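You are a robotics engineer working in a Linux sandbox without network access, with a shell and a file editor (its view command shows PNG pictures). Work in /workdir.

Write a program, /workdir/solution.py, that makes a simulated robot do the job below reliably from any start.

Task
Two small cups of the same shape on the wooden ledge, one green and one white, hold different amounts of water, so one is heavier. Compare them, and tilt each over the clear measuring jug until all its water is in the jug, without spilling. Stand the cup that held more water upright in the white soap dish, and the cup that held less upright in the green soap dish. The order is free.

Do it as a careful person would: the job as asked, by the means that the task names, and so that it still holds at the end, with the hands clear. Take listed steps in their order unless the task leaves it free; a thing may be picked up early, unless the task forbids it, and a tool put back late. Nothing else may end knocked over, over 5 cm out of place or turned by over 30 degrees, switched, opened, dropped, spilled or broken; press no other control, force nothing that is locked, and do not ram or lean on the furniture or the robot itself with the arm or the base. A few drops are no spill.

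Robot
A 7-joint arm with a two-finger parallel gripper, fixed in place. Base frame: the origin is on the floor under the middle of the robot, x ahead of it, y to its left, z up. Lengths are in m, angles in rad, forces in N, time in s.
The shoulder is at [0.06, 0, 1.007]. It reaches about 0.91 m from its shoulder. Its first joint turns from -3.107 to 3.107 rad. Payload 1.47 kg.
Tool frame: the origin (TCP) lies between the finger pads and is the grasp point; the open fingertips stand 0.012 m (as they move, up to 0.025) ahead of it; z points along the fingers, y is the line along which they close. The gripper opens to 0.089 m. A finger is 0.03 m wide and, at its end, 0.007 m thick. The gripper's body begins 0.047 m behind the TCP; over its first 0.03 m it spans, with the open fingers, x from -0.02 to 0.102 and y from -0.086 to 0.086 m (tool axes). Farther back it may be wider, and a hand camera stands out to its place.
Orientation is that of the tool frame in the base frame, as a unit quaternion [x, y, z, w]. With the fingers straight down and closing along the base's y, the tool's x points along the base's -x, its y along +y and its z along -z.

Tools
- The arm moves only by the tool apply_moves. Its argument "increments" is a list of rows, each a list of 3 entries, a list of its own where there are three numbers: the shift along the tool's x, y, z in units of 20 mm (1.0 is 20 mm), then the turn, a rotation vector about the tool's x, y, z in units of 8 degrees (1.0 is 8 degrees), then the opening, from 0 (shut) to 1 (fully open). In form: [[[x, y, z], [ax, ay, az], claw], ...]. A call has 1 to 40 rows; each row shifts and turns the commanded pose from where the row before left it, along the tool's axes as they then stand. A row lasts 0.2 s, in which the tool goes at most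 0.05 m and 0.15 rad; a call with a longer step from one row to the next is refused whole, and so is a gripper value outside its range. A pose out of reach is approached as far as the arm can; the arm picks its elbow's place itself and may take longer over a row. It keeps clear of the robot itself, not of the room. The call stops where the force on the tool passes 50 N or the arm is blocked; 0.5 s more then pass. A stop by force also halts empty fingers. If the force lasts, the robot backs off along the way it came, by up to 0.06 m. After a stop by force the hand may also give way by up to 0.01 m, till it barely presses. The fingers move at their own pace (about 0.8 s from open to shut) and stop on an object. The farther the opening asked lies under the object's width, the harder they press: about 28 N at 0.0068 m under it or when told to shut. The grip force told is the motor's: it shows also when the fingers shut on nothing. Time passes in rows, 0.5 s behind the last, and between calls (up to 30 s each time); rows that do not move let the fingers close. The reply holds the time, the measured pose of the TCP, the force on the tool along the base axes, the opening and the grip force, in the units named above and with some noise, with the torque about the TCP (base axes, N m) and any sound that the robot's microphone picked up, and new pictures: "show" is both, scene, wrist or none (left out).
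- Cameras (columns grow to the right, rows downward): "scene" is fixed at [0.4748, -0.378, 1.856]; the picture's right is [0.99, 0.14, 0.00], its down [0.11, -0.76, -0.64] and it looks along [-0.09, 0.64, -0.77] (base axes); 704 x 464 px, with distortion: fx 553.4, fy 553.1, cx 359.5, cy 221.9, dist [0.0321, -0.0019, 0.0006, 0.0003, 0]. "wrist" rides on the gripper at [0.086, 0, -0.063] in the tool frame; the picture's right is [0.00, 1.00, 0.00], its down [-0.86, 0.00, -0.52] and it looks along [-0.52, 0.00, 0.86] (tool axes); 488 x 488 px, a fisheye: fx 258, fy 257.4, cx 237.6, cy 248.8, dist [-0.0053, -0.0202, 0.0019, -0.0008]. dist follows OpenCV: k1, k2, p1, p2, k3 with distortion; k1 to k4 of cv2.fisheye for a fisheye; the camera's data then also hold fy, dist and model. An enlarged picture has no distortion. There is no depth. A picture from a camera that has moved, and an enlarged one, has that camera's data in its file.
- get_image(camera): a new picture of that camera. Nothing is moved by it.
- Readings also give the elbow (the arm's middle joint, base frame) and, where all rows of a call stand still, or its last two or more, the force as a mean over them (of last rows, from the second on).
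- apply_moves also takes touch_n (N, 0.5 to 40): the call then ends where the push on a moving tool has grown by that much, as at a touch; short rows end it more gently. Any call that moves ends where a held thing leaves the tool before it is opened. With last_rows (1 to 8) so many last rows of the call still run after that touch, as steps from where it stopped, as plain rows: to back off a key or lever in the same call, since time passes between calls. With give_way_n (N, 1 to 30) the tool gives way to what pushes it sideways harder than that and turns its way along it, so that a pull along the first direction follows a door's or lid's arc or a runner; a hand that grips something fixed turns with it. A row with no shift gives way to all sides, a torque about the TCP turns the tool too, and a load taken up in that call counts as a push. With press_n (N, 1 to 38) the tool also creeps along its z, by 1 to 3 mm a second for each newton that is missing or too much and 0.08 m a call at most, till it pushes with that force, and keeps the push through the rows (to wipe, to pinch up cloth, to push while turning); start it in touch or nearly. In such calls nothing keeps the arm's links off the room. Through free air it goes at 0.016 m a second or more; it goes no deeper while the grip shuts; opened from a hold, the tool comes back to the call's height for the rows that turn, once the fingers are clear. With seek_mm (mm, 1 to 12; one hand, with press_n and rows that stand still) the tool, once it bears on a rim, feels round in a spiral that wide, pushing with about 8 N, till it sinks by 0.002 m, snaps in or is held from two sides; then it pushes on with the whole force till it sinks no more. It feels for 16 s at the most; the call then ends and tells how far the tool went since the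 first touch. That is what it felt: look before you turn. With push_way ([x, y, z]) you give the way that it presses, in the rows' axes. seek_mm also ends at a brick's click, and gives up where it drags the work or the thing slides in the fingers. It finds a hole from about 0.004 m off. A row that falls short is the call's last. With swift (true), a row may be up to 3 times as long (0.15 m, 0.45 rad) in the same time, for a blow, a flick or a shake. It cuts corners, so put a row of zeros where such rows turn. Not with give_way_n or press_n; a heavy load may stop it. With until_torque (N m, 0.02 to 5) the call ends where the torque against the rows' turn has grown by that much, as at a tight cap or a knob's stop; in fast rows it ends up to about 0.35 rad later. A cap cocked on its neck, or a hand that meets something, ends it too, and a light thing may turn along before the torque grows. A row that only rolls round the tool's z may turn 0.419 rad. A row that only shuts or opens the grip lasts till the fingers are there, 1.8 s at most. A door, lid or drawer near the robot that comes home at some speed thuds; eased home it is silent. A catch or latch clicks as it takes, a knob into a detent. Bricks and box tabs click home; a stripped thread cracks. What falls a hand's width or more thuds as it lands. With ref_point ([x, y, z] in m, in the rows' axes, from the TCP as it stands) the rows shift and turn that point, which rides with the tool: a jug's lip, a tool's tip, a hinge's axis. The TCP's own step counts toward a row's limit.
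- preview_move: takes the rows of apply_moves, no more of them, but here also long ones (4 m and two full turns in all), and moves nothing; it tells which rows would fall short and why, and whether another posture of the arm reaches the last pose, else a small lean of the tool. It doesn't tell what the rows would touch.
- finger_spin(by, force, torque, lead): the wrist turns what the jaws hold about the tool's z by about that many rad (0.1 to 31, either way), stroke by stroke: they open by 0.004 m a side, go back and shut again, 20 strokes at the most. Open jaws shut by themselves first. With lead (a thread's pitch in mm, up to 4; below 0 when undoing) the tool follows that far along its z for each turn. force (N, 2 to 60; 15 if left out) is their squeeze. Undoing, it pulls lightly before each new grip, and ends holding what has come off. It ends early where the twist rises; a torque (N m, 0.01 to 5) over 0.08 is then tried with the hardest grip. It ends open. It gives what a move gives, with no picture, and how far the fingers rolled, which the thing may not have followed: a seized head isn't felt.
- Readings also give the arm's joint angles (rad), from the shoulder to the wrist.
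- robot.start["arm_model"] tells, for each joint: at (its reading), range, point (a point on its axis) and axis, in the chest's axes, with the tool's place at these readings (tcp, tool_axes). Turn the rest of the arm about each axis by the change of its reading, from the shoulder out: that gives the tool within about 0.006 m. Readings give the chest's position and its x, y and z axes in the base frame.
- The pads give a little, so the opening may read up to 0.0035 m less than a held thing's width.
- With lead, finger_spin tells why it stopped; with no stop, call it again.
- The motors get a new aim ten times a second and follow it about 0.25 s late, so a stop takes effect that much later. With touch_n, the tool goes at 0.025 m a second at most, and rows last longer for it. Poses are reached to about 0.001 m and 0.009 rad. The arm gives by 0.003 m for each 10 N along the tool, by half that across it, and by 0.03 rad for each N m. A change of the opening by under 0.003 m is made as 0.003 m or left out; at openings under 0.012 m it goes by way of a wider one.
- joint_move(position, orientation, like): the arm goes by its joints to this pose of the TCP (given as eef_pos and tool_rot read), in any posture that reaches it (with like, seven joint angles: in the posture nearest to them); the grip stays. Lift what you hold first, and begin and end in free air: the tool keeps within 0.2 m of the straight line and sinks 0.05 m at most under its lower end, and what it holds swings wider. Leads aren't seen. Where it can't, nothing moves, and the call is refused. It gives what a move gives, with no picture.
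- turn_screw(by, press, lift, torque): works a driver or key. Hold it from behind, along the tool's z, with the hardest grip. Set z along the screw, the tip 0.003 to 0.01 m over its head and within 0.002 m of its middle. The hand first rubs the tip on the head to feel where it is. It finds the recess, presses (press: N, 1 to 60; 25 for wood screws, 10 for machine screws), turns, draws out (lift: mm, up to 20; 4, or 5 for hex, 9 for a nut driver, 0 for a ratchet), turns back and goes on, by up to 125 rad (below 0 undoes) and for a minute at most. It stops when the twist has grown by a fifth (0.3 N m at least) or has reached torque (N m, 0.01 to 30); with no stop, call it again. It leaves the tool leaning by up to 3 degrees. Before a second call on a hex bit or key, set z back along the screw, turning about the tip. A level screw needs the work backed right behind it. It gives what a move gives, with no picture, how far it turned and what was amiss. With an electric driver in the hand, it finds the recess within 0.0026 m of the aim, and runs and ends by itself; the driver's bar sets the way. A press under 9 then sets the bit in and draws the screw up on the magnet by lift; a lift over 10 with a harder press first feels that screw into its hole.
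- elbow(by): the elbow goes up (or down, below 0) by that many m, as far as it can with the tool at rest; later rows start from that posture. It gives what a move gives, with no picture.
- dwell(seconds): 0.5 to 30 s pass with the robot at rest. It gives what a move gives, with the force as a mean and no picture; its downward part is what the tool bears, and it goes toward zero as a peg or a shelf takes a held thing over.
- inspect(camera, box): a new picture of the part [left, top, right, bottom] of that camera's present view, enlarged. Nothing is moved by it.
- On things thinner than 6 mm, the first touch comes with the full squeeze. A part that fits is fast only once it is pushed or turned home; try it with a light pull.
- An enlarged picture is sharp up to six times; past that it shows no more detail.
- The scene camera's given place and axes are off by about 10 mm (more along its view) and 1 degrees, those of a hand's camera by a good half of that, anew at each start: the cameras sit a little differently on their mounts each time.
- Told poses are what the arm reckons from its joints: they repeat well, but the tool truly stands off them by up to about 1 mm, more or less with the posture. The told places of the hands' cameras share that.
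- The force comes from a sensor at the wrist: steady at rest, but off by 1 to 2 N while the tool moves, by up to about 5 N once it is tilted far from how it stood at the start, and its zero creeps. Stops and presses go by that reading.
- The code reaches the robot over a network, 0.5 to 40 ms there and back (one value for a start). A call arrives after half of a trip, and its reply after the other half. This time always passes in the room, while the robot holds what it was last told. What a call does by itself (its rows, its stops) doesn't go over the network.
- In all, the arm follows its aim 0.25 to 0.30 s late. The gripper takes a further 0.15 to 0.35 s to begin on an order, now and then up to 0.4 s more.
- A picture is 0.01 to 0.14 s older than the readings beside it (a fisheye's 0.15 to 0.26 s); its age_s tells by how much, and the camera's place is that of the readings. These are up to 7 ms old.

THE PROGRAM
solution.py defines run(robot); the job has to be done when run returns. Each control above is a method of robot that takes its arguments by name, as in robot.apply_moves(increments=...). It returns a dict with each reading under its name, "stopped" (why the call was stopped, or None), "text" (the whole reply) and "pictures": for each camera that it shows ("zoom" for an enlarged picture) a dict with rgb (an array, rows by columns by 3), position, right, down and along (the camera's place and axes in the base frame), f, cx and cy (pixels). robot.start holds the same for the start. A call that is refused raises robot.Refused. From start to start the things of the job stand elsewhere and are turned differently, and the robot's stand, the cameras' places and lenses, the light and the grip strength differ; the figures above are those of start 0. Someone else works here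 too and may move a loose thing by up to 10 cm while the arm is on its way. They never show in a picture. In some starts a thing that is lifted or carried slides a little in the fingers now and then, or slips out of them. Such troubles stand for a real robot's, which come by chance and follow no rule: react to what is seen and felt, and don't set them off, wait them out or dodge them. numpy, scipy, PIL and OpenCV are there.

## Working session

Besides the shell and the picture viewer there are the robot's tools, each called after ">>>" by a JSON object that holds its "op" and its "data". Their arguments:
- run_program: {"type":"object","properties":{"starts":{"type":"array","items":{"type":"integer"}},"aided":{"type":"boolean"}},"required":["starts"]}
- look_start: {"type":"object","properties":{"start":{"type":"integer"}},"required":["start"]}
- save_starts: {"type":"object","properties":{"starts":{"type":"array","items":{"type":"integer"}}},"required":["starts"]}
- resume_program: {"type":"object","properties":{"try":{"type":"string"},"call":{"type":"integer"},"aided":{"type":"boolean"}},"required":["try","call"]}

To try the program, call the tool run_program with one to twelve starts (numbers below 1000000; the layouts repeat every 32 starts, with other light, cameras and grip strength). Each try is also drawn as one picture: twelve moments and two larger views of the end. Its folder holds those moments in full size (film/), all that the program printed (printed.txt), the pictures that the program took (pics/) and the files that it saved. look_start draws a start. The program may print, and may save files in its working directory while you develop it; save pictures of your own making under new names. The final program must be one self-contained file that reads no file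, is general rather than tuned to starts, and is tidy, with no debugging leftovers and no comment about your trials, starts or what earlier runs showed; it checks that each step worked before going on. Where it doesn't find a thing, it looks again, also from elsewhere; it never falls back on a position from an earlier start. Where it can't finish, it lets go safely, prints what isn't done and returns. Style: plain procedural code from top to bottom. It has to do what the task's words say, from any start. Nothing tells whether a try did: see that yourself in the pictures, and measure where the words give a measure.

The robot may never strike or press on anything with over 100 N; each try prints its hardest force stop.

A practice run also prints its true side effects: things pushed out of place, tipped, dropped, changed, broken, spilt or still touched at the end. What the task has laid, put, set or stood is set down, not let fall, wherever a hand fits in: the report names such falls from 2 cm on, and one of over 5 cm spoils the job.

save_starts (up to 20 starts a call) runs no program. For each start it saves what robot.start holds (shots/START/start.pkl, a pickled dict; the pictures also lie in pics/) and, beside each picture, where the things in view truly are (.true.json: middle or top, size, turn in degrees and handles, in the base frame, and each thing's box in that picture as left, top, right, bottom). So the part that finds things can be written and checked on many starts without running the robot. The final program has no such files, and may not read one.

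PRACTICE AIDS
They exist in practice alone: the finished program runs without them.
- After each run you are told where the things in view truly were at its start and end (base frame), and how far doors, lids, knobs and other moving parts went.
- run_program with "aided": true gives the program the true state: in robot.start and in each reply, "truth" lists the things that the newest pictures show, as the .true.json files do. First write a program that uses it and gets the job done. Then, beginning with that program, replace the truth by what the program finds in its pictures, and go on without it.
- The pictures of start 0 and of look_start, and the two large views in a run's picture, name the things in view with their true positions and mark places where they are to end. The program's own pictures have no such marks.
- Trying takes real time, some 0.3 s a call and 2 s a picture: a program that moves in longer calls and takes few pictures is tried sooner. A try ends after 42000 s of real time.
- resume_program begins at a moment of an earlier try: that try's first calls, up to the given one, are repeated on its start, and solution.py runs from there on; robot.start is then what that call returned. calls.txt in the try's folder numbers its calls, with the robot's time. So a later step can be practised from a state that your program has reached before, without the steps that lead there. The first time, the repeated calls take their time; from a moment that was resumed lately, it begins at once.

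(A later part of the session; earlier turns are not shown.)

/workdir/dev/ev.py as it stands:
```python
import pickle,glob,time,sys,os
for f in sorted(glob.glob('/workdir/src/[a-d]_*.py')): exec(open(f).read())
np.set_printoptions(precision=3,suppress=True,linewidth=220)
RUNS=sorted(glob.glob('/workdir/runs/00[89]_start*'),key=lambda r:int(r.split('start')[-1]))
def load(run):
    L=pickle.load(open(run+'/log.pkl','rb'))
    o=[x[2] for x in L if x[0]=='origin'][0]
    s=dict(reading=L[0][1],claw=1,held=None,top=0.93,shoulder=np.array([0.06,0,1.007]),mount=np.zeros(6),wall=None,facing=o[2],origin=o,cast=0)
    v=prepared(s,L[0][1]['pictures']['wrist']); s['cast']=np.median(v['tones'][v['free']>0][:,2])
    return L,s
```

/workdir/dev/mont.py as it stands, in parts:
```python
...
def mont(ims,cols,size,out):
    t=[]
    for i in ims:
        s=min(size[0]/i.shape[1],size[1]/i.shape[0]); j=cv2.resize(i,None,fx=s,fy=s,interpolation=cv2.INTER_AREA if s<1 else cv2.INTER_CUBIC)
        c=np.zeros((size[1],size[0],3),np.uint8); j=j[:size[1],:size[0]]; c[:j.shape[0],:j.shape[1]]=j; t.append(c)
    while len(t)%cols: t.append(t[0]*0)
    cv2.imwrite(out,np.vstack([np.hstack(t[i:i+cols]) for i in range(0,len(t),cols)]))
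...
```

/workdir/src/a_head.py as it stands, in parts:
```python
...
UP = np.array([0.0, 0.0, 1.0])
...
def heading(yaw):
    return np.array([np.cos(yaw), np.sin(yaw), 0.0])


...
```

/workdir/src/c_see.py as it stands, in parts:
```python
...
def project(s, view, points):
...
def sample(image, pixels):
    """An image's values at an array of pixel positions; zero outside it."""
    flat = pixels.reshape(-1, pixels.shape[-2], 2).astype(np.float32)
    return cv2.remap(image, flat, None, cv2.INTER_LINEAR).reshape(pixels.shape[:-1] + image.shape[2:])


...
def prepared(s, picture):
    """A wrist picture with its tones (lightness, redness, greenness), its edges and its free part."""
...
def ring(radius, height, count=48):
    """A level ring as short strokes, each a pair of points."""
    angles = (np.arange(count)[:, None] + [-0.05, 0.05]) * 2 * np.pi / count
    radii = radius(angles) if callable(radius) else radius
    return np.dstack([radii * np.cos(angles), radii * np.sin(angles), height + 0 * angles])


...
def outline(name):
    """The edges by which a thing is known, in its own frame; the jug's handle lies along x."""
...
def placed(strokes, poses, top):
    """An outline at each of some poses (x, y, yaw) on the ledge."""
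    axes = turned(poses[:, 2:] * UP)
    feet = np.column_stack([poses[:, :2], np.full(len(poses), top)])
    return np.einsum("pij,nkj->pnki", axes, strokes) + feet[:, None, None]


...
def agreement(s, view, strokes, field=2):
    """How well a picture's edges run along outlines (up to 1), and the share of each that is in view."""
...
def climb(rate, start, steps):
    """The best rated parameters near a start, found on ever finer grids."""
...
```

View /tmp/m.png

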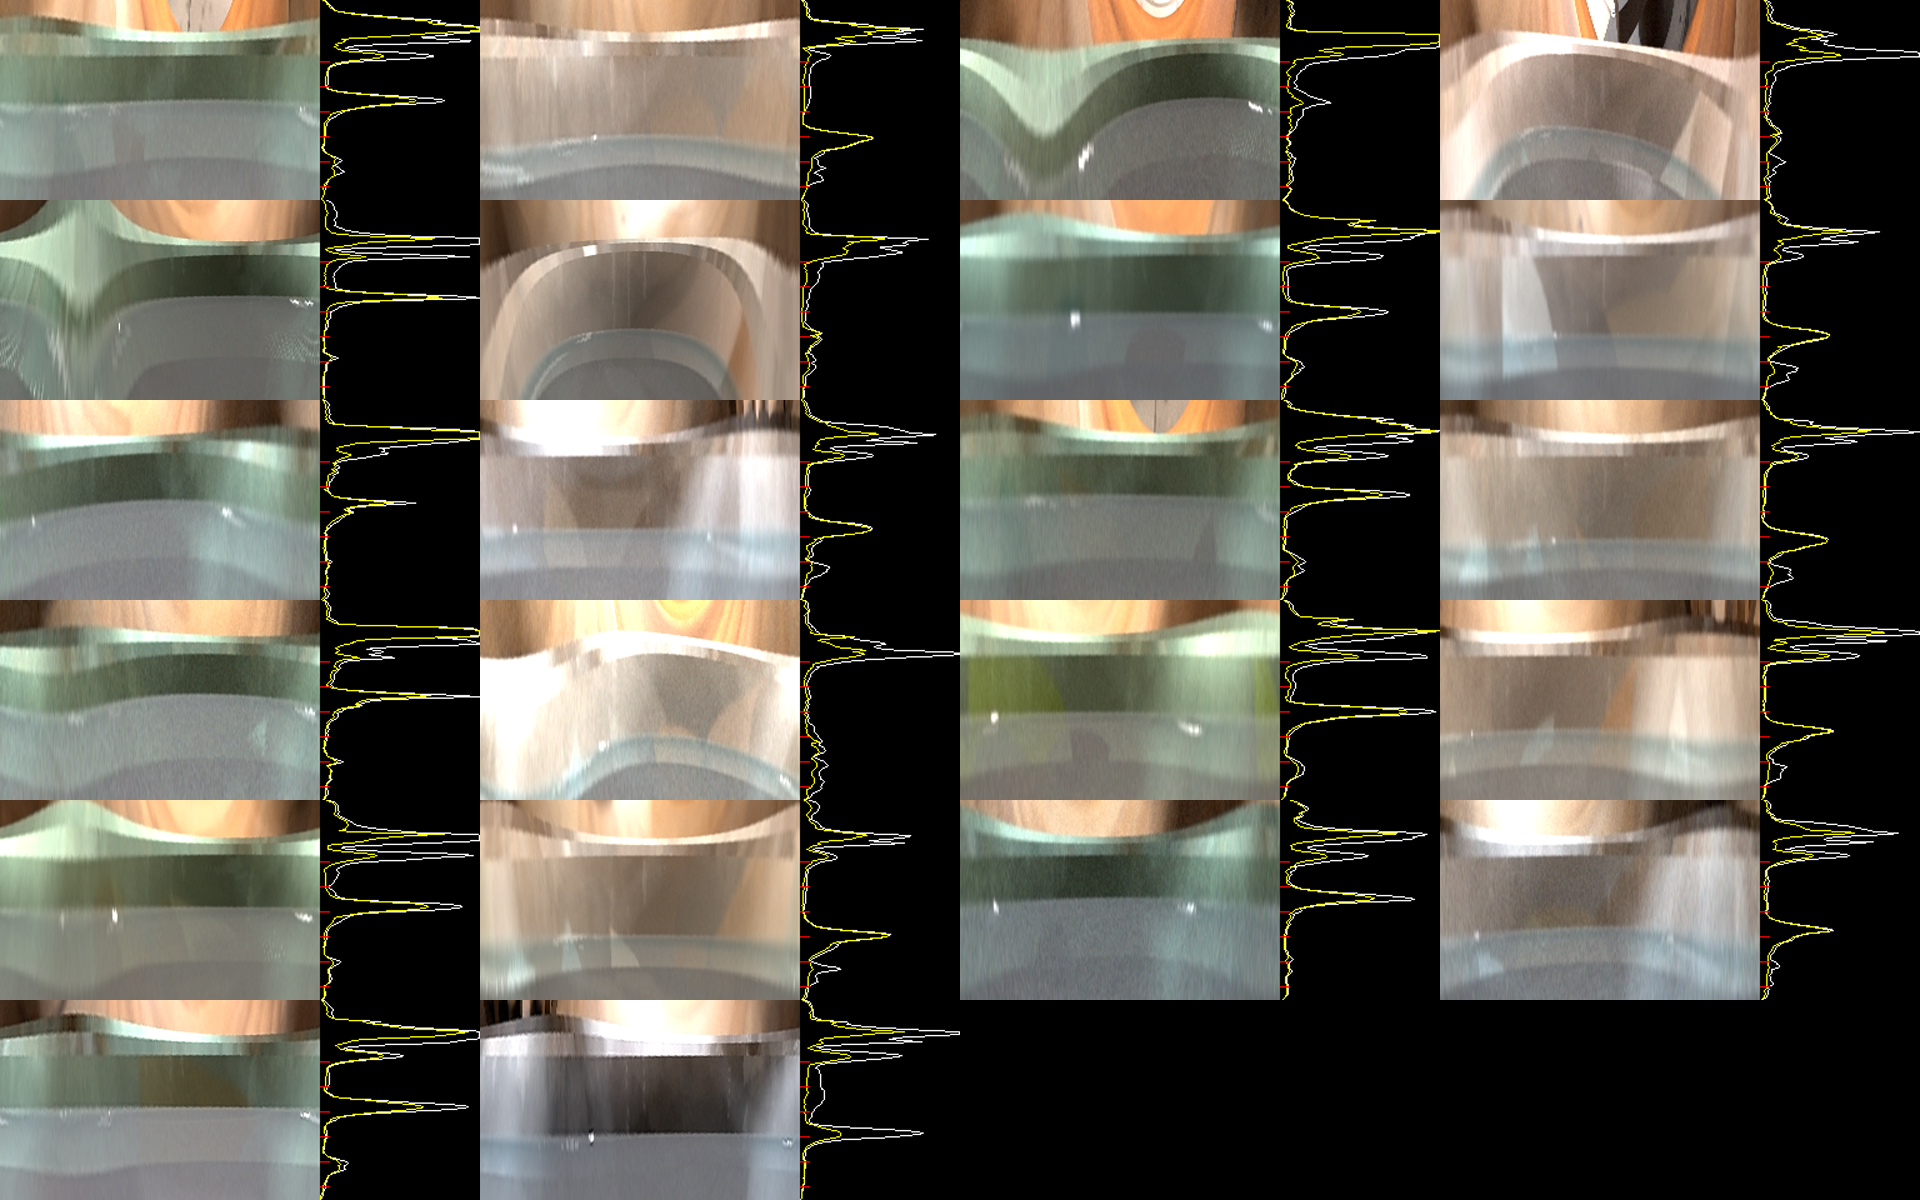

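```bash
cd /workdir/dev && cat > t6.py <<'E'
exec(open('ev.py').read()); from mont import mont
M=pickle.load(open('mounts.pkl','rb'))
Z=[]
for run in RUNS:
    L,s=load(run); s['mount']=M[run]
    for i,(tag,r,th,held) in enumerate(L):
        if tag=='zoom':
            s['reading']=L[i-1][1]; P=L[i-1][2][th]; v=prepared(s,r['pictures']['zoom']); Z.append((dict(s),v,np.array([P[0],P[1],0.983]),run[-7:]+th))
rings=[(0.0268,0),(0.0285,0),(0.030,-0.006),(0.0233,-0.045)]
for it in range(3):
    st=np.vstack([ring(*q) for q in rings]); C=[]
    for s,v,P,nm in Z:
        g=P+np.stack(np.meshgrid(np.arange(-8,9)*0.0005,np.arange(-8,9)*0.0005,np.arange(-3,4)*0.002),-1).reshape(-1,3)
        rate=lambda C:agreement(s,v,st[None]+C[:,None,None])[0]
        c=climb(rate,g[np.argmax(rate(g))],(0.0003,0.0003,0.001)); C.append(c)
        if it==2: print(nm,((c-P)*1000).round(1),[agreement(s,v,ring(*q)[None]+c)[0].round(2) for q in rings])
    R,H=np.meshgrid(np.arange(0.020,0.034,0.0001),np.arange(-0.055,0.01,0.001))
    unit=ring(1,0); S=unit[None]*R.reshape(-1,1,1,1)+H.reshape(-1,1,1,1)*UP
    A=np.mean([agreement(s,v,S+c)[0] for (s,v,P,nm),c in zip(Z,C)],axis=0).reshape(R.shape)
    pk=np.argwhere((A==ndimage.maximum_filter(A,9))&(A>0.1)); pk=[(R[i,j].round(4),H[i,j].round(3),A[i,j].round(2)) for i,j in pk]; print(np.array(pk).tolist(),np.mean([c[2] for c in C]))
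    rings=[rings[0]]+[min(pk,key=lambda p:abs(p[0]-q[0])*5+abs(p[1]-q[1]))[:2] for q in rings[1:]]
cv2.imwrite('/tmp/m.png',cv2.resize(cv2.applyColorMap(np.clip(A*300,0,255).astype(np.uint8),cv2.COLORMAP_JET)[::-1],None,fx=6,fy=6))
E
time python3 t6.py
```

```text
[[0.0329, -0.055, 0.25], [0.0311, -0.052, 0.24], [0.0334, -0.05, 0.25], [0.0281, -0.049, 0.23], [0.023, -0.044, 0.33], [0.0269, -0.043, 0.23], [0.0295, -0.031, 0.22], [0.0224, -0.029, 0.3], [0.0255, -0.024, 0.32], [0.022, -0.01, 0.24], [0.0287, -0.001, 0.67], [0.0269, 0.0, 0.56], [0.0265, 0.007, 0.5]] 0.9846249999999999
[[0.0313, -0.055, 0.23], [0.0286, -0.054, 0.22], [0.0333, -0.049, 0.26], [0.0231, -0.046, 0.29], [0.0273, -0.046, 0.23], [0.0301, -0.04, 0.24], [0.0253, -0.039, 0.23], [0.0273, -0.036, 0.22], [0.0214, -0.034, 0.25], [0.0226, -0.03, 0.29], [0.0247, -0.019, 0.28], [0.0218, -0.009, 0.23], [0.0286, -0.001, 0.74], [0.0269, 0.0, 0.6]] 0.9861159090909091
_start1green cup [0.1 0.1 6. ] [array([0.54]), array([0.7]), array([0.7]), array([0.43])]
_start1white cup [ 2.2 -1.2  7. ] [array([0.42]), array([0.66]), array([0.66]), array([0.44])]
_start2green cup [ 2.  -1.5  4.9] [array([0.58]), array([0.86]), array([0.86]), array([0.17])]
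_start2white cup [-2.  -0.6  4.4] [array([0.56]), array([0.79]), array([0.79]), array([0.33])]
_start3green cup [ 2.6 -1.3  4.8] [array([0.64]), array([0.82]), array([0.82]), array([0.26])]
_start3white cup [-2.1 -0.2  4.9] [array([0.59]), array([0.69]), array([0.69]), array([0.32])]
_start4green cup [0.2 0.3 6. ] [array([0.6]), array([0.85]), array([0.85]), array([0.18])]
_start4white cup [ 0.  -0.8  6. ] [array([0.62]), array([0.73]), array([0.73]), array([0.34])]
_start5green cup [-2.4  1.1  4.2] [array([0.63]), array([0.78]), array([0.78]), array([0.15])]
_start5white cup [-2.3  1.7 -3.1] [array([0.52]), array([0.69]), array([0.69]), array([0.41])]
_start6green cup [ 1.  -0.3  6.9] [array([0.62]), array([0.82]), array([0.82]), array([0.17])]
_start6white cup [ 1.5 -1.4  3.9] [array([0.47]), array([0.67]), array([0.67]), array([0.4])]
_start7green cup [-0.7 -1.5  4.4] [array([0.63]), array([0.79]), array([0.79]), array([0.19])]
_start7white cup [-0.5 -1.9  5.2] [array([0.63]), array([0.81]), array([0.81]), array([0.34])]
_start8green cup [0.5 0.3 0.5] [array([0.71]), array([0.63]), array([0.63]), array([0.36])]
_start8white cup [-1.9 -2.4  0.8] [array([0.63]), array([0.69]), array([0.69]), array([0.39])]
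_start9green cup [ 1.2 -1.   6.4] [array([0.64]), array([0.83]), array([0.83]), array([0.21])]
_start9white cup [ 0.  -1.8  6.1] [array([0.61]), array([0.72]), array([0.72]), array([0.37])]
start12green cup [1.3 0.1 7.2] [array([0.57]), array([0.81]), array([0.81]), array([0.06])]
start12white cup [ 1.8 -1.1  7.1] [array([0.63]), array([0.72]), array([0.72]), array([0.31])]
start15green cup [ 0.1 -1.   0.2] [array([0.61]), array([0.74]), array([0.74]), array([0.36])]
start15white cup [ 0.8 -0.5  0. ] [array([0.63]), array([0.71]), array([0.71]), array([0.12])]
[[0.0313, -0.055, 0.24], [0.0335, -0.055, 0.25], [0.0287, -0.054, 0.23], [0.023, -0.046, 0.29], [0.0304, -0.042, 0.25], [0.0253, -0.039, 0.26], [0.0214, -0.037, 0.29], [0.0273, -0.032, 0.22], [0.0227, -0.03, 0.26], [0.0213, -0.023, 0.26], [0.0241, -0.017, 0.3], [0.0255, -0.001, 0.44], [0.0285, -0.001, 0.75], [0.0269, 0.0, 0.61]] 0.9872636363636361
real	0m13.618s
user	0m13.311s
sys	0m0.728s
```

```bash
cd /workdir/dev && sed -i 's/^rings=.*/rings=[(0.0267,-0.001),(0.0283,0),(0.0297,-0.001),(0.0233,-0.046)]/; s/\[0\].round(2) for q in rings/[0][0].round(2) for q in rings/; s/(A>0.1)/(A>0.3)/' t6.py && python3 t6.py | sed 's/np.float64//g'; python3 - <<'E'
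exec(open('ev.py').read()); from mont import mont
ims=[]
for run in RUNS[3:8:2]:
    L,s=load(run)
    for tag,r,th,held in L:
        if tag in('zoom',): ims.append(np.clip(r['pictures']['zoom']['rgb'][70:420,70:420,::-1]*1.5,0,255).astype(np.uint8))
mont(ims[:4],2,(700,700),'/tmp/m.png')
E
```

```text
[[0.0222, -0.04, 0.37], [0.0239, -0.031, 0.32], [0.0267, -0.001, 0.61], [0.0298, -0.001, 0.79], [0.0283, 0.0, 0.66], [0.0263, 0.009, 0.47]] 0.9827204545454545
[[0.0222, -0.04, 0.38], [0.0241, -0.032, 0.32], [0.0267, -0.001, 0.61], [0.0298, -0.001, 0.79], [0.0283, 0.0, 0.66], [0.0261, 0.009, 0.47]] 0.9826977272727273
_start1green cup [0.7 0.3 2.9] [(0.67), (0.69), (0.84), (0.36)]
_start1white cup [ 1.9 -0.2  3. ] [(0.33), (0.67), (0.76), (0.52)]
_start2green cup [ 2.2 -2.8 -1.9] [(0.73), (0.59), (0.87), (0.33)]
_start2white cup [-3.2 -0.7 -2.1] [(0.57), (0.6), (0.8), (0.43)]
_start3green cup [ 2.6 -3.  -1.2] [(0.73), (0.7), (0.84), (0.3)]
_start3white cup [-3.7  0.2 -1.1] [(0.52), (0.67), (0.71), (0.36)]
_start4green cup [-0.  -0.5 -1.1] [(0.7), (0.63), (0.85), (0.43)]
_start4white cup [-0.8 -1.2 -1.2] [(0.48), (0.63), (0.74), (0.53)]
_start5green cup [-3.1  1.4 -2. ] [(0.62), (0.69), (0.8), (0.3)]
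_start5white cup [-2.2  1.6 -2.2] [(0.54), (0.7), (0.64), (0.45)]
_start6green cup [ 0.4 -0.7 -0.4] [(0.66), (0.66), (0.84), (0.31)]
_start6white cup [ 0.6 -0.7 -0.1] [(0.46), (0.66), (0.74), (0.46)]
_start7green cup [-1.  -2.2 -2.1] [(0.65), (0.7), (0.81), (0.25)]
_start7white cup [-0.8 -2.7 -1.9] [(0.51), (0.65), (0.81), (0.42)]
_start8green cup [0.7 0.2 1.6] [(0.74), (0.63), (0.84), (0.43)]
_start8white cup [-1.9 -2.5  1.9] [(0.64), (0.69), (0.73), (0.49)]
_start9green cup [ 1.1 -2.2 -0.4] [(0.75), (0.67), (0.85), (0.38)]
_start9white cup [-1.1 -2.  -0.5] [(0.54), (0.65), (0.73), (0.51)]
start12green cup [0.3 0.3 0.2] [(0.6), (0.6), (0.82), (0.24)]
start12white cup [ 1.  -0.6  0.1] [(0.58), (0.67), (0.73), (0.39)]
start15green cup [ 0.2 -0.9  1.4] [(0.63), (0.74), (0.82), (0.4)]
start15white cup [ 0.8 -0.4  0.8] [(0.67), (0.71), (0.77), (0.13)]
[[0.0222, -0.04, 0.38], [0.0241, -0.032, 0.32], [0.0267, -0.001, 0.61], [0.0298, -0.001, 0.79], [0.0283, 0.0, 0.66], [0.0261, 0.009, 0.47]] 0.9826977272727273
```

View /tmp/m.png

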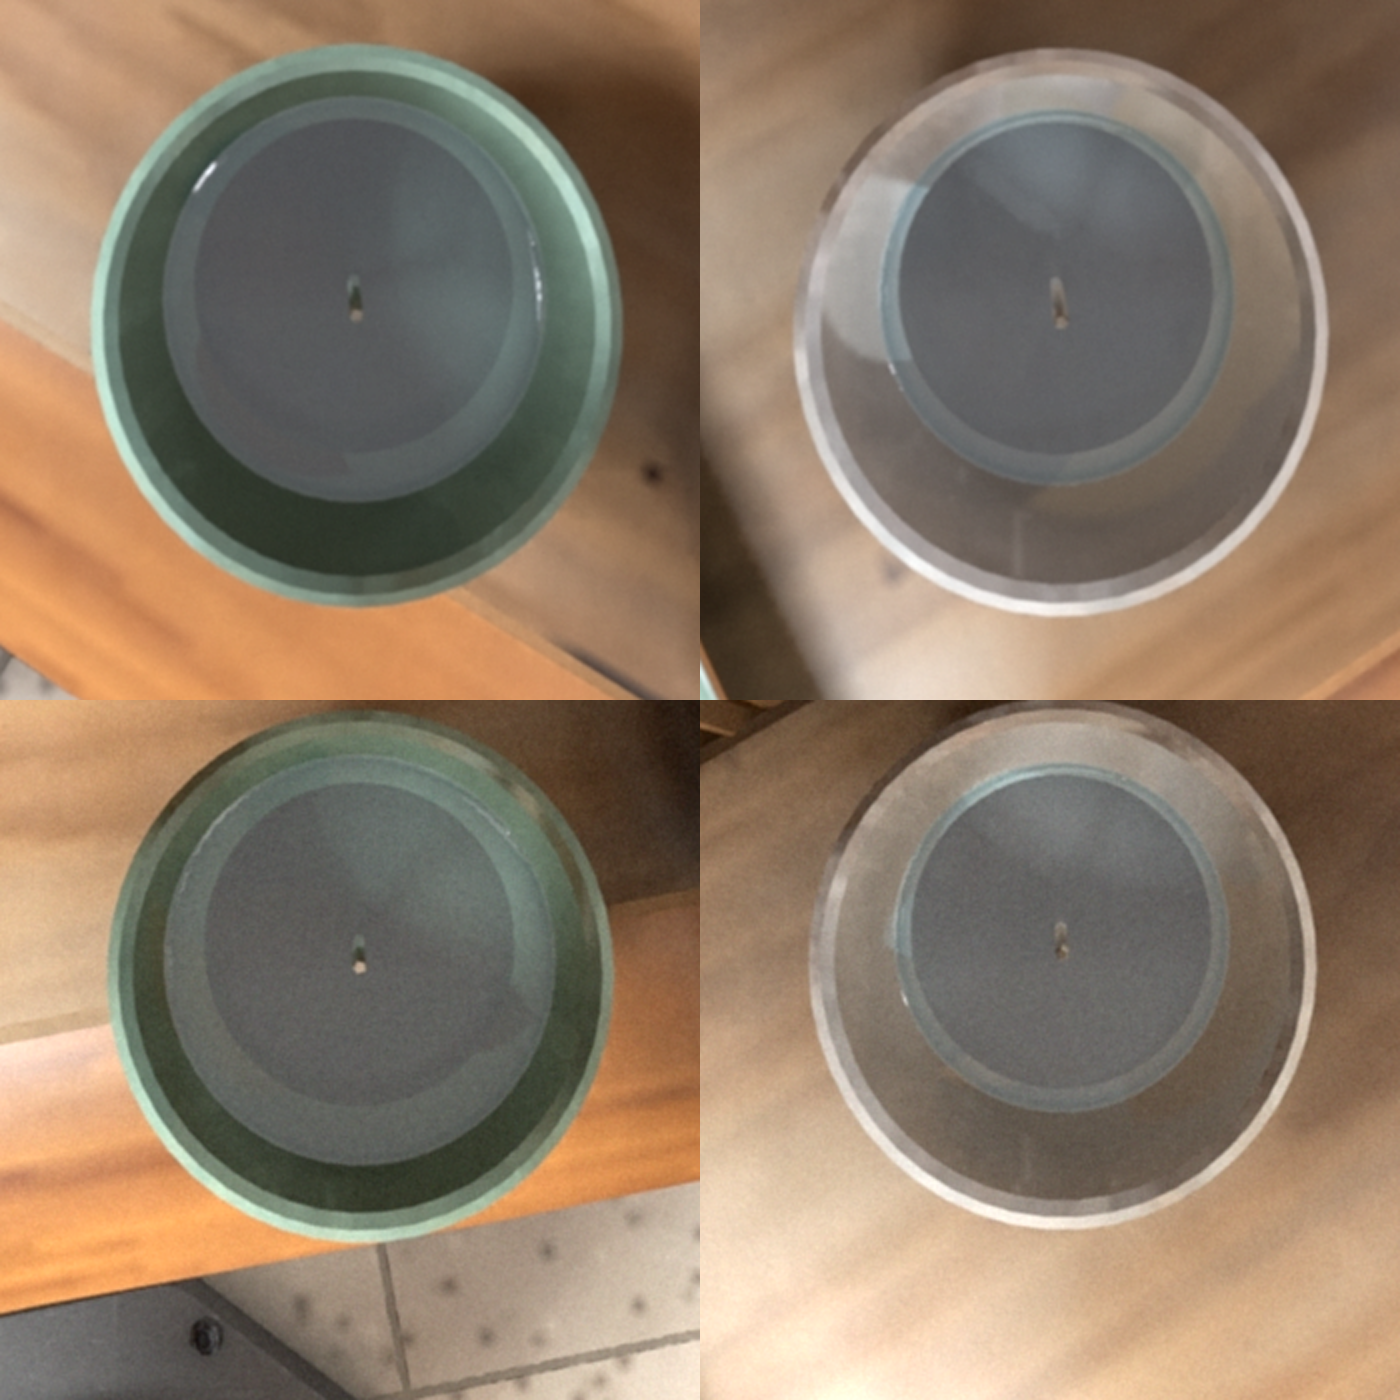

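```bash
cd /workdir/dev && cat > v6.py <<'E'
exec(open('ev.py').read()); from mont import mont
M=pickle.load(open('mounts.pkl','rb'))
ims=[]
for run in RUNS:
    L,s=load(run); s['mount']=M[run]; n0,u0,f=s['origin']; n=heading(f); u=np.cross(UP,n)
    ns=np.arange(0.3,0.7,0.001); us=np.arange(-0.45,0.2,0.002)
    g=(ns[:,None,None]+n0)*n+(us[None,:,None]+u0)*u+0.93*UP
    a=np.zeros((200,400,3),np.uint8); out=[]
    for tag,r,th,held in L[3:4]:
        s['reading']=r; v=prepared(s,r['pictures']['wrist']); px=project(s,v,g); w=sample(v['free'],px)
        T=np.median(sample(v['tones'],px),axis=1)
        tex=np.median(np.abs(np.diff(sample(v['tones'],px)[...,0],axis=1)),axis=1)
        for col,p in (((255,255,255),(T[:,0]-3.5)*100),((0,0,255),T[:,1]*80),((0,255,0),T[:,2]*300+60),((255,255,0),tex*1500)): cv2.polylines(a,[np.column_stack([np.arange(len(ns)),199-p]).astype(np.int32)],False,col)
        d=np.gradient(T,axis=0)
        out=[ns[np.argmax(d[:,1])],ns[150+np.argmin(d[150:,0])],ns[150+np.argmax(d[150:,1]-d[150:,0])]]
    print(run[-7:],np.round(out,3)); ims.append(a)
mont(ims,4,(400,200),'/tmp/m.png')
E
python3 v6.py
```

```text
_start1 [0.409 0.606 0.607]
_start2 [0.409 0.608 0.608]
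_start3 [0.408 0.608 0.608]
_start4 [0.41  0.608 0.609]
_start5 [0.409 0.606 0.606]
_start6 [0.409 0.607 0.607]
_start7 [0.411 0.607 0.608]
_start8 [0.411 0.608 0.609]
_start9 [0.41  0.607 0.608]
start12 [0.419 0.615 0.615]
start15 [0.41  0.608 0.608]
```

View /tmp/m.png

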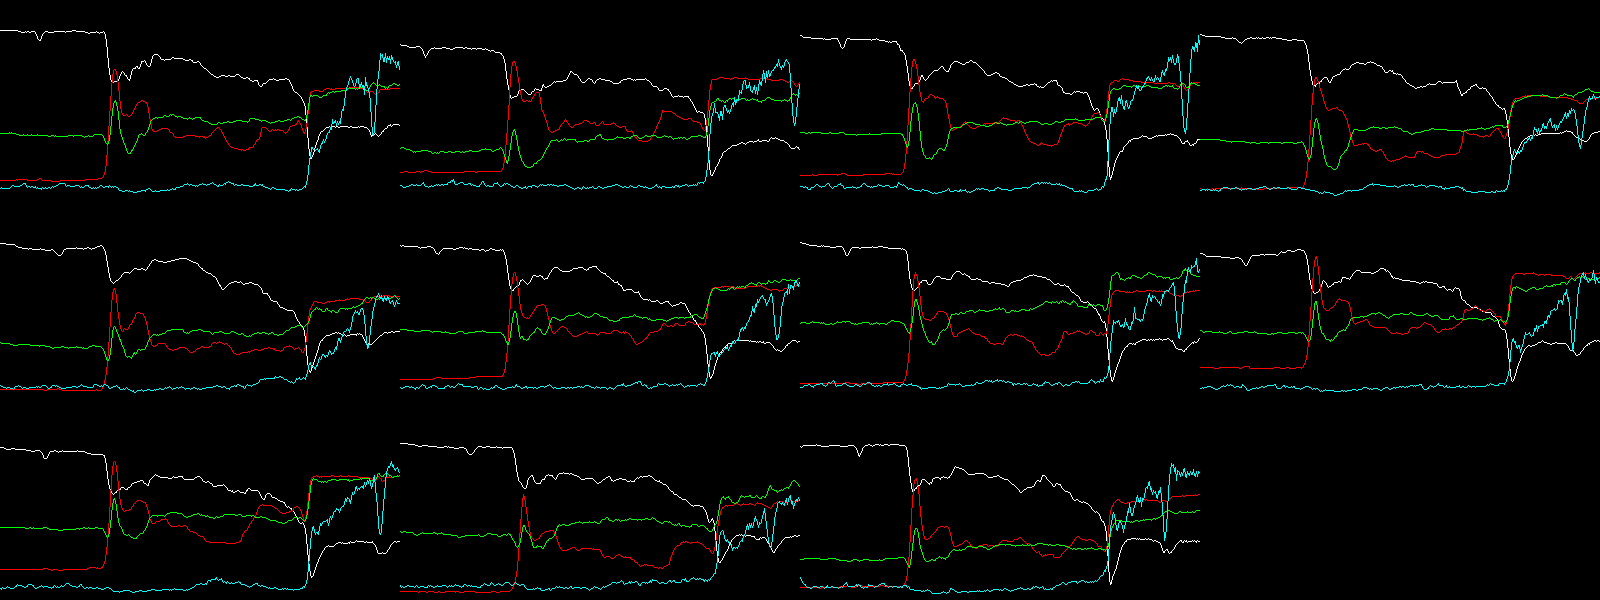

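```bash
cd /workdir/dev && cat > v7.py <<'E'
exec(open('ev.py').read()); from mont import mont
M=pickle.load(open('mounts.pkl','rb'))
ims=[]
for run in RUNS:
    L,s=load(run); s['mount']=M[run]; n0,u0,f=s['origin']; n=heading(f); u=np.cross(UP,n)
    ns=np.arange(0.62,0.38,-0.003); us=np.arange(0.45,-0.7,-0.003)
    g=(ns[:,None,None]+n0)*n+(us[None,:,None]+u0)*u+0.93*UP
    V=[]
    for tag,r,th,held in L[:5]:
        s['reading']=r; V.append(prepared(s,r['pictures']['wrist']))
    base=np.median(V[0]['tones'][V[0]['free']>0][:,1]); 
    wd=np.median(sample(V[3]['tones'],project(s,V[3],placed(outline('white dish')*0.5,th['white dish'][None],0.93)[:,:,0]))[0,:,1])
    def lay(h): return np.max([sample((v['tones'][...,1]-wd)*v['free'],project(s,v,g+h*UP)) for v in V],axis=0)
    for a in (lay(0),lay(0.2),np.max([lay(h) for h in np.arange(0,0.2,0.003)],axis=0)):
        ims.append(cv2.applyColorMap(np.clip(a*200,0,255).astype(np.uint8),cv2.COLORMAP_JET))
    ims.append(np.max([sample(v['rgb'],project(s,v,g+0.29*UP)) for v in V[2:5:2]],axis=0)[...,::-1])
mont(ims,4,(480,104),'/tmp/m.png')
E
python3 v7.py; python3 - <<'E'
import json,glob,numpy as np
np.set_printoptions(precision=3,suppress=True)
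for k in range(20):
    T={}
    for f in glob.glob(f'/workdir/shots/{k}/pics/*.true.json'):
        d=json.load(open(f)); d=d if isinstance(d,list) else d.get('things',d)
        for t in d: T[t['name'],round(t['centre'][0],2),round(t['centre'][2],2)]=t
    j=[t for t in T.values() if 'jug' in t['name']][0]; f=np.pi/4*np.sign(j['centre'][1]); n=np.array([np.cos(f),np.sin(f),0]);u=np.array([-n[1],n[0],0])
    ro=sorted([t for t in T.values() if 'roll' in t['name']],key=lambda t:t['centre'][2])
    if not ro: continue
    o=np.array(ro[0]['centre'])
    print(k,*[(t['name'][-4:],round((t['centre']-o)@n,3).item(),round((t['centre']-o)@u,3).item(),t['centre'][2]) for t in T.values() if abs((t['centre']-o)@u)<0.2 and 'cup' not in t['name']])
E
```

```text
0 ('dish', 0.049, -0.156, 0.941) ('roll', -0.021, -0.017, 1.172) ('roll', 0.0, 0.0, 1.075) (' can', 0.095, -0.03, 1.075)
4 ('dish', 0.021, -0.175, 0.941) ('roll', -0.021, -0.017, 1.172) ('roll', 0.0, 0.0, 1.075) (' can', 0.095, -0.03, 1.075)
5 ('dish', 0.01, -0.13, 0.941) ('roll', 0.0, 0.0, 1.172)
6 ('dish', 0.006, -0.161, 0.941) ('roll', -0.021, -0.017, 1.172) ('roll', 0.0, 0.0, 1.075) (' can', 0.096, -0.03, 1.075)
7 ('dish', 0.078, -0.144, 0.941) ('roll', 0.0, 0.0, 1.172)
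8 ('dish', 0.024, -0.136, 0.941) ('roll', 0.0, 0.0, 1.172)
9 ('dish', -0.006, -0.165, 0.941) ('roll', -0.021, -0.018, 1.172) ('roll', 0.0, 0.0, 1.075)
15 ('dish', 0.0, -0.161, 0.941) ('roll', -0.021, -0.017, 1.172) ('roll', 0.0, 0.0, 1.075)
17 ('dish', 0.034, -0.158, 0.941) ('roll', -0.016, -0.03, 1.172) ('roll', 0.006, -0.013, 1.075) (' can', 0.101, -0.043, 1.075) ('roll', 0.0, 0.0, 0.978) ('ndle', 0.095, 0.067, 1.025)
18 ('dish', 0.008, -0.149, 0.941) ('roll', 0.0, 0.0, 1.172)
19 ('dish', 0.024, -0.184, 0.941) ('roll', 0.0, 0.0, 1.172)
```

View /tmp/m.png

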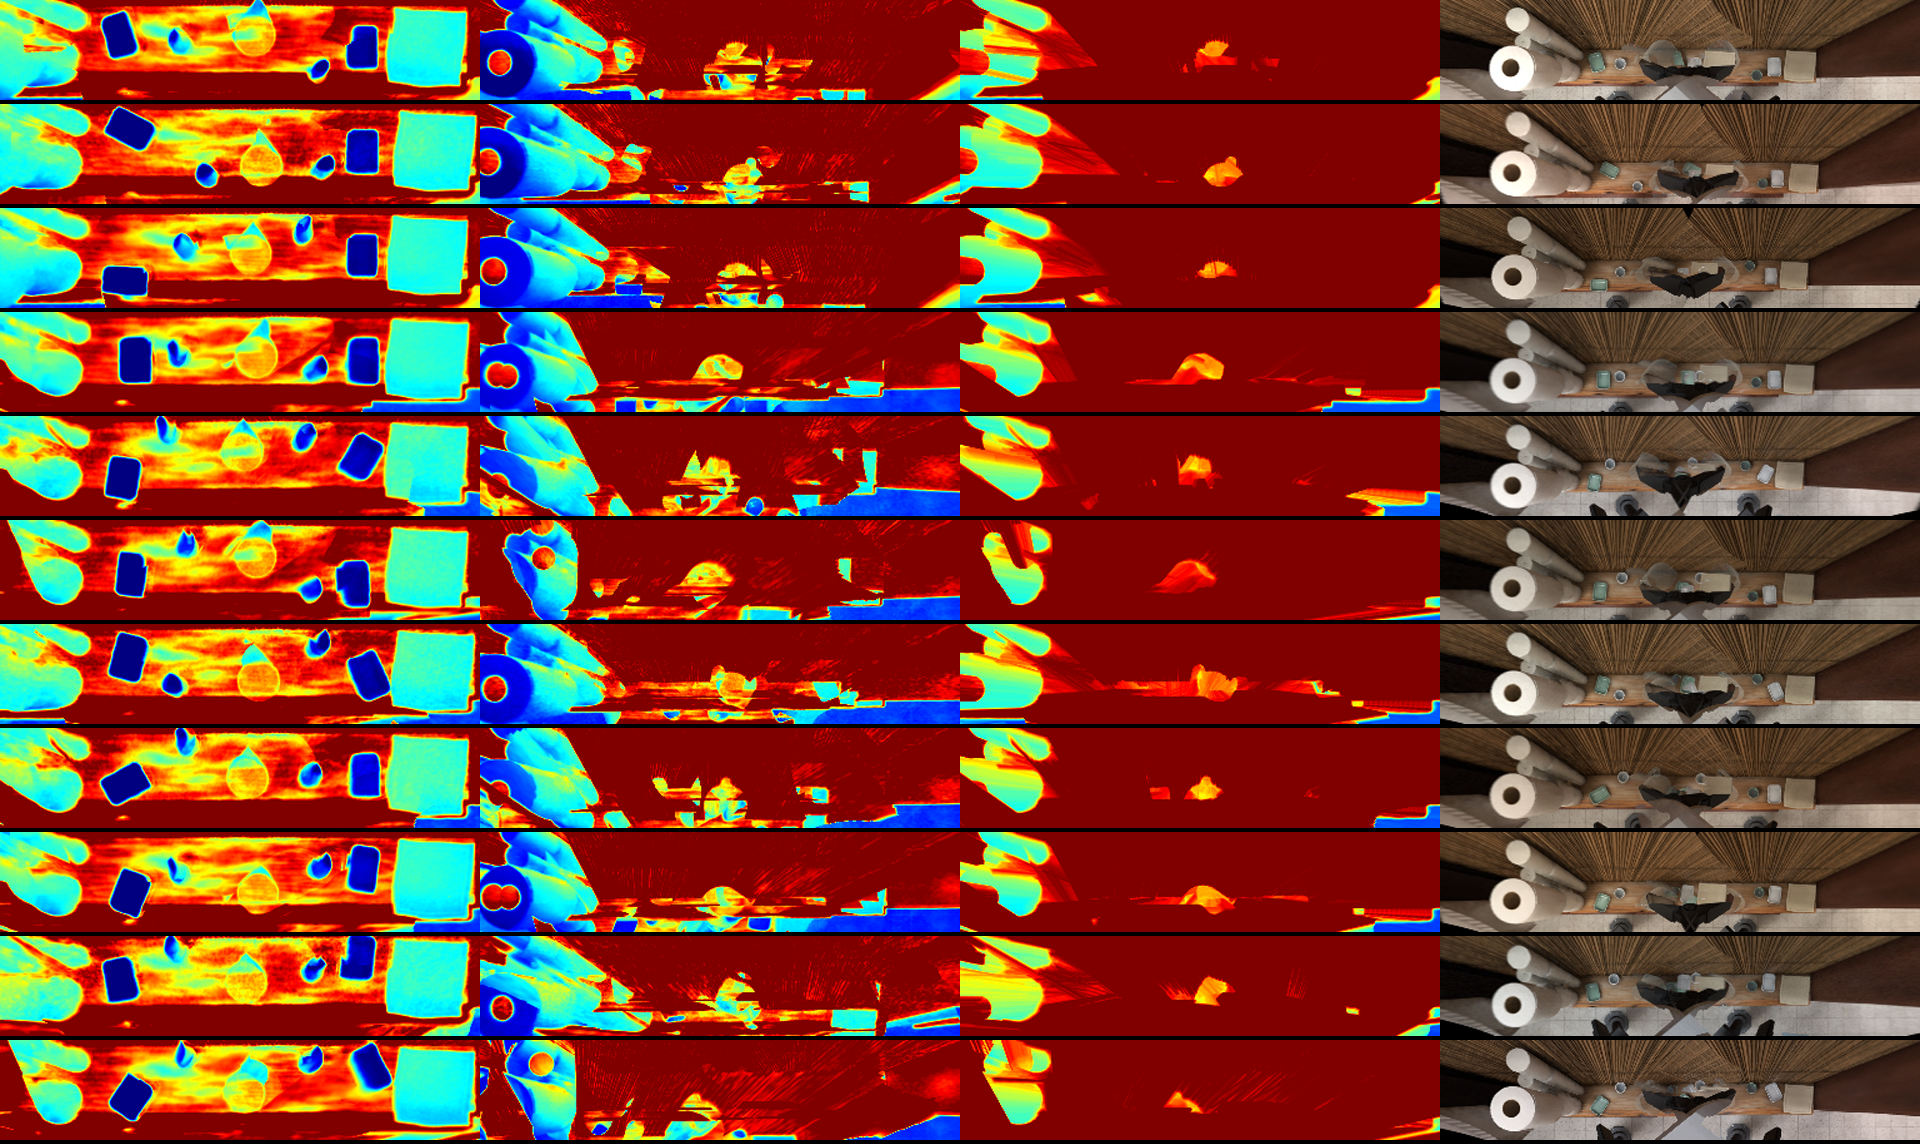

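```bash
cd /workdir/dev && python3 - <<'E'
exec(open('ev.py').read()); from mont import mont
L,s=load(RUNS[0])
for i in (7,8):
    p=list(L[i][1]['pictures'].values())[0]; print({k:(v if k!='rgb' else v.shape) for k,v in p.items()})
ims=[]
for run in [RUNS[3],RUNS[6],RUNS[7]]:
    L,s=load(run)
    a=[r['pictures']['wrist']['rgb'][140:440,90:390,::-1] for tag,r,th,held in L if tag in('lifted','back','lowdish')]
    ims+=a
mont(ims,6,(320,320),'/tmp/m.png')
E
```

```text
{'position': array([0.551, 0.106, 1.134]), 'right': array([ 0.503, -0.864,  0.002]), 'down': array([-0.839, -0.489, -0.237]), 'along': array([ 0.206,  0.118, -0.972]), 'f': 258.0, 'cx': 237.6, 'cy': 248.8, 'fy': 257.4, 'dist': array([-0.005, -0.02 ,  0.002, -0.001]), 'model': 'fisheye', 'age_s': 0.166, 'rgb': (488, 488, 3)}
{'position': array([0.551, 0.106, 1.134]), 'right': array([ 0.503, -0.864,  0.002]), 'down': array([-0.839, -0.489, -0.237]), 'along': array([ 0.206,  0.118, -0.972]), 'f': 657.9, 'cx': 242.4, 'cy': -16.2, 'age_s': 0.183, 'rgb': (488, 488, 3)}
```

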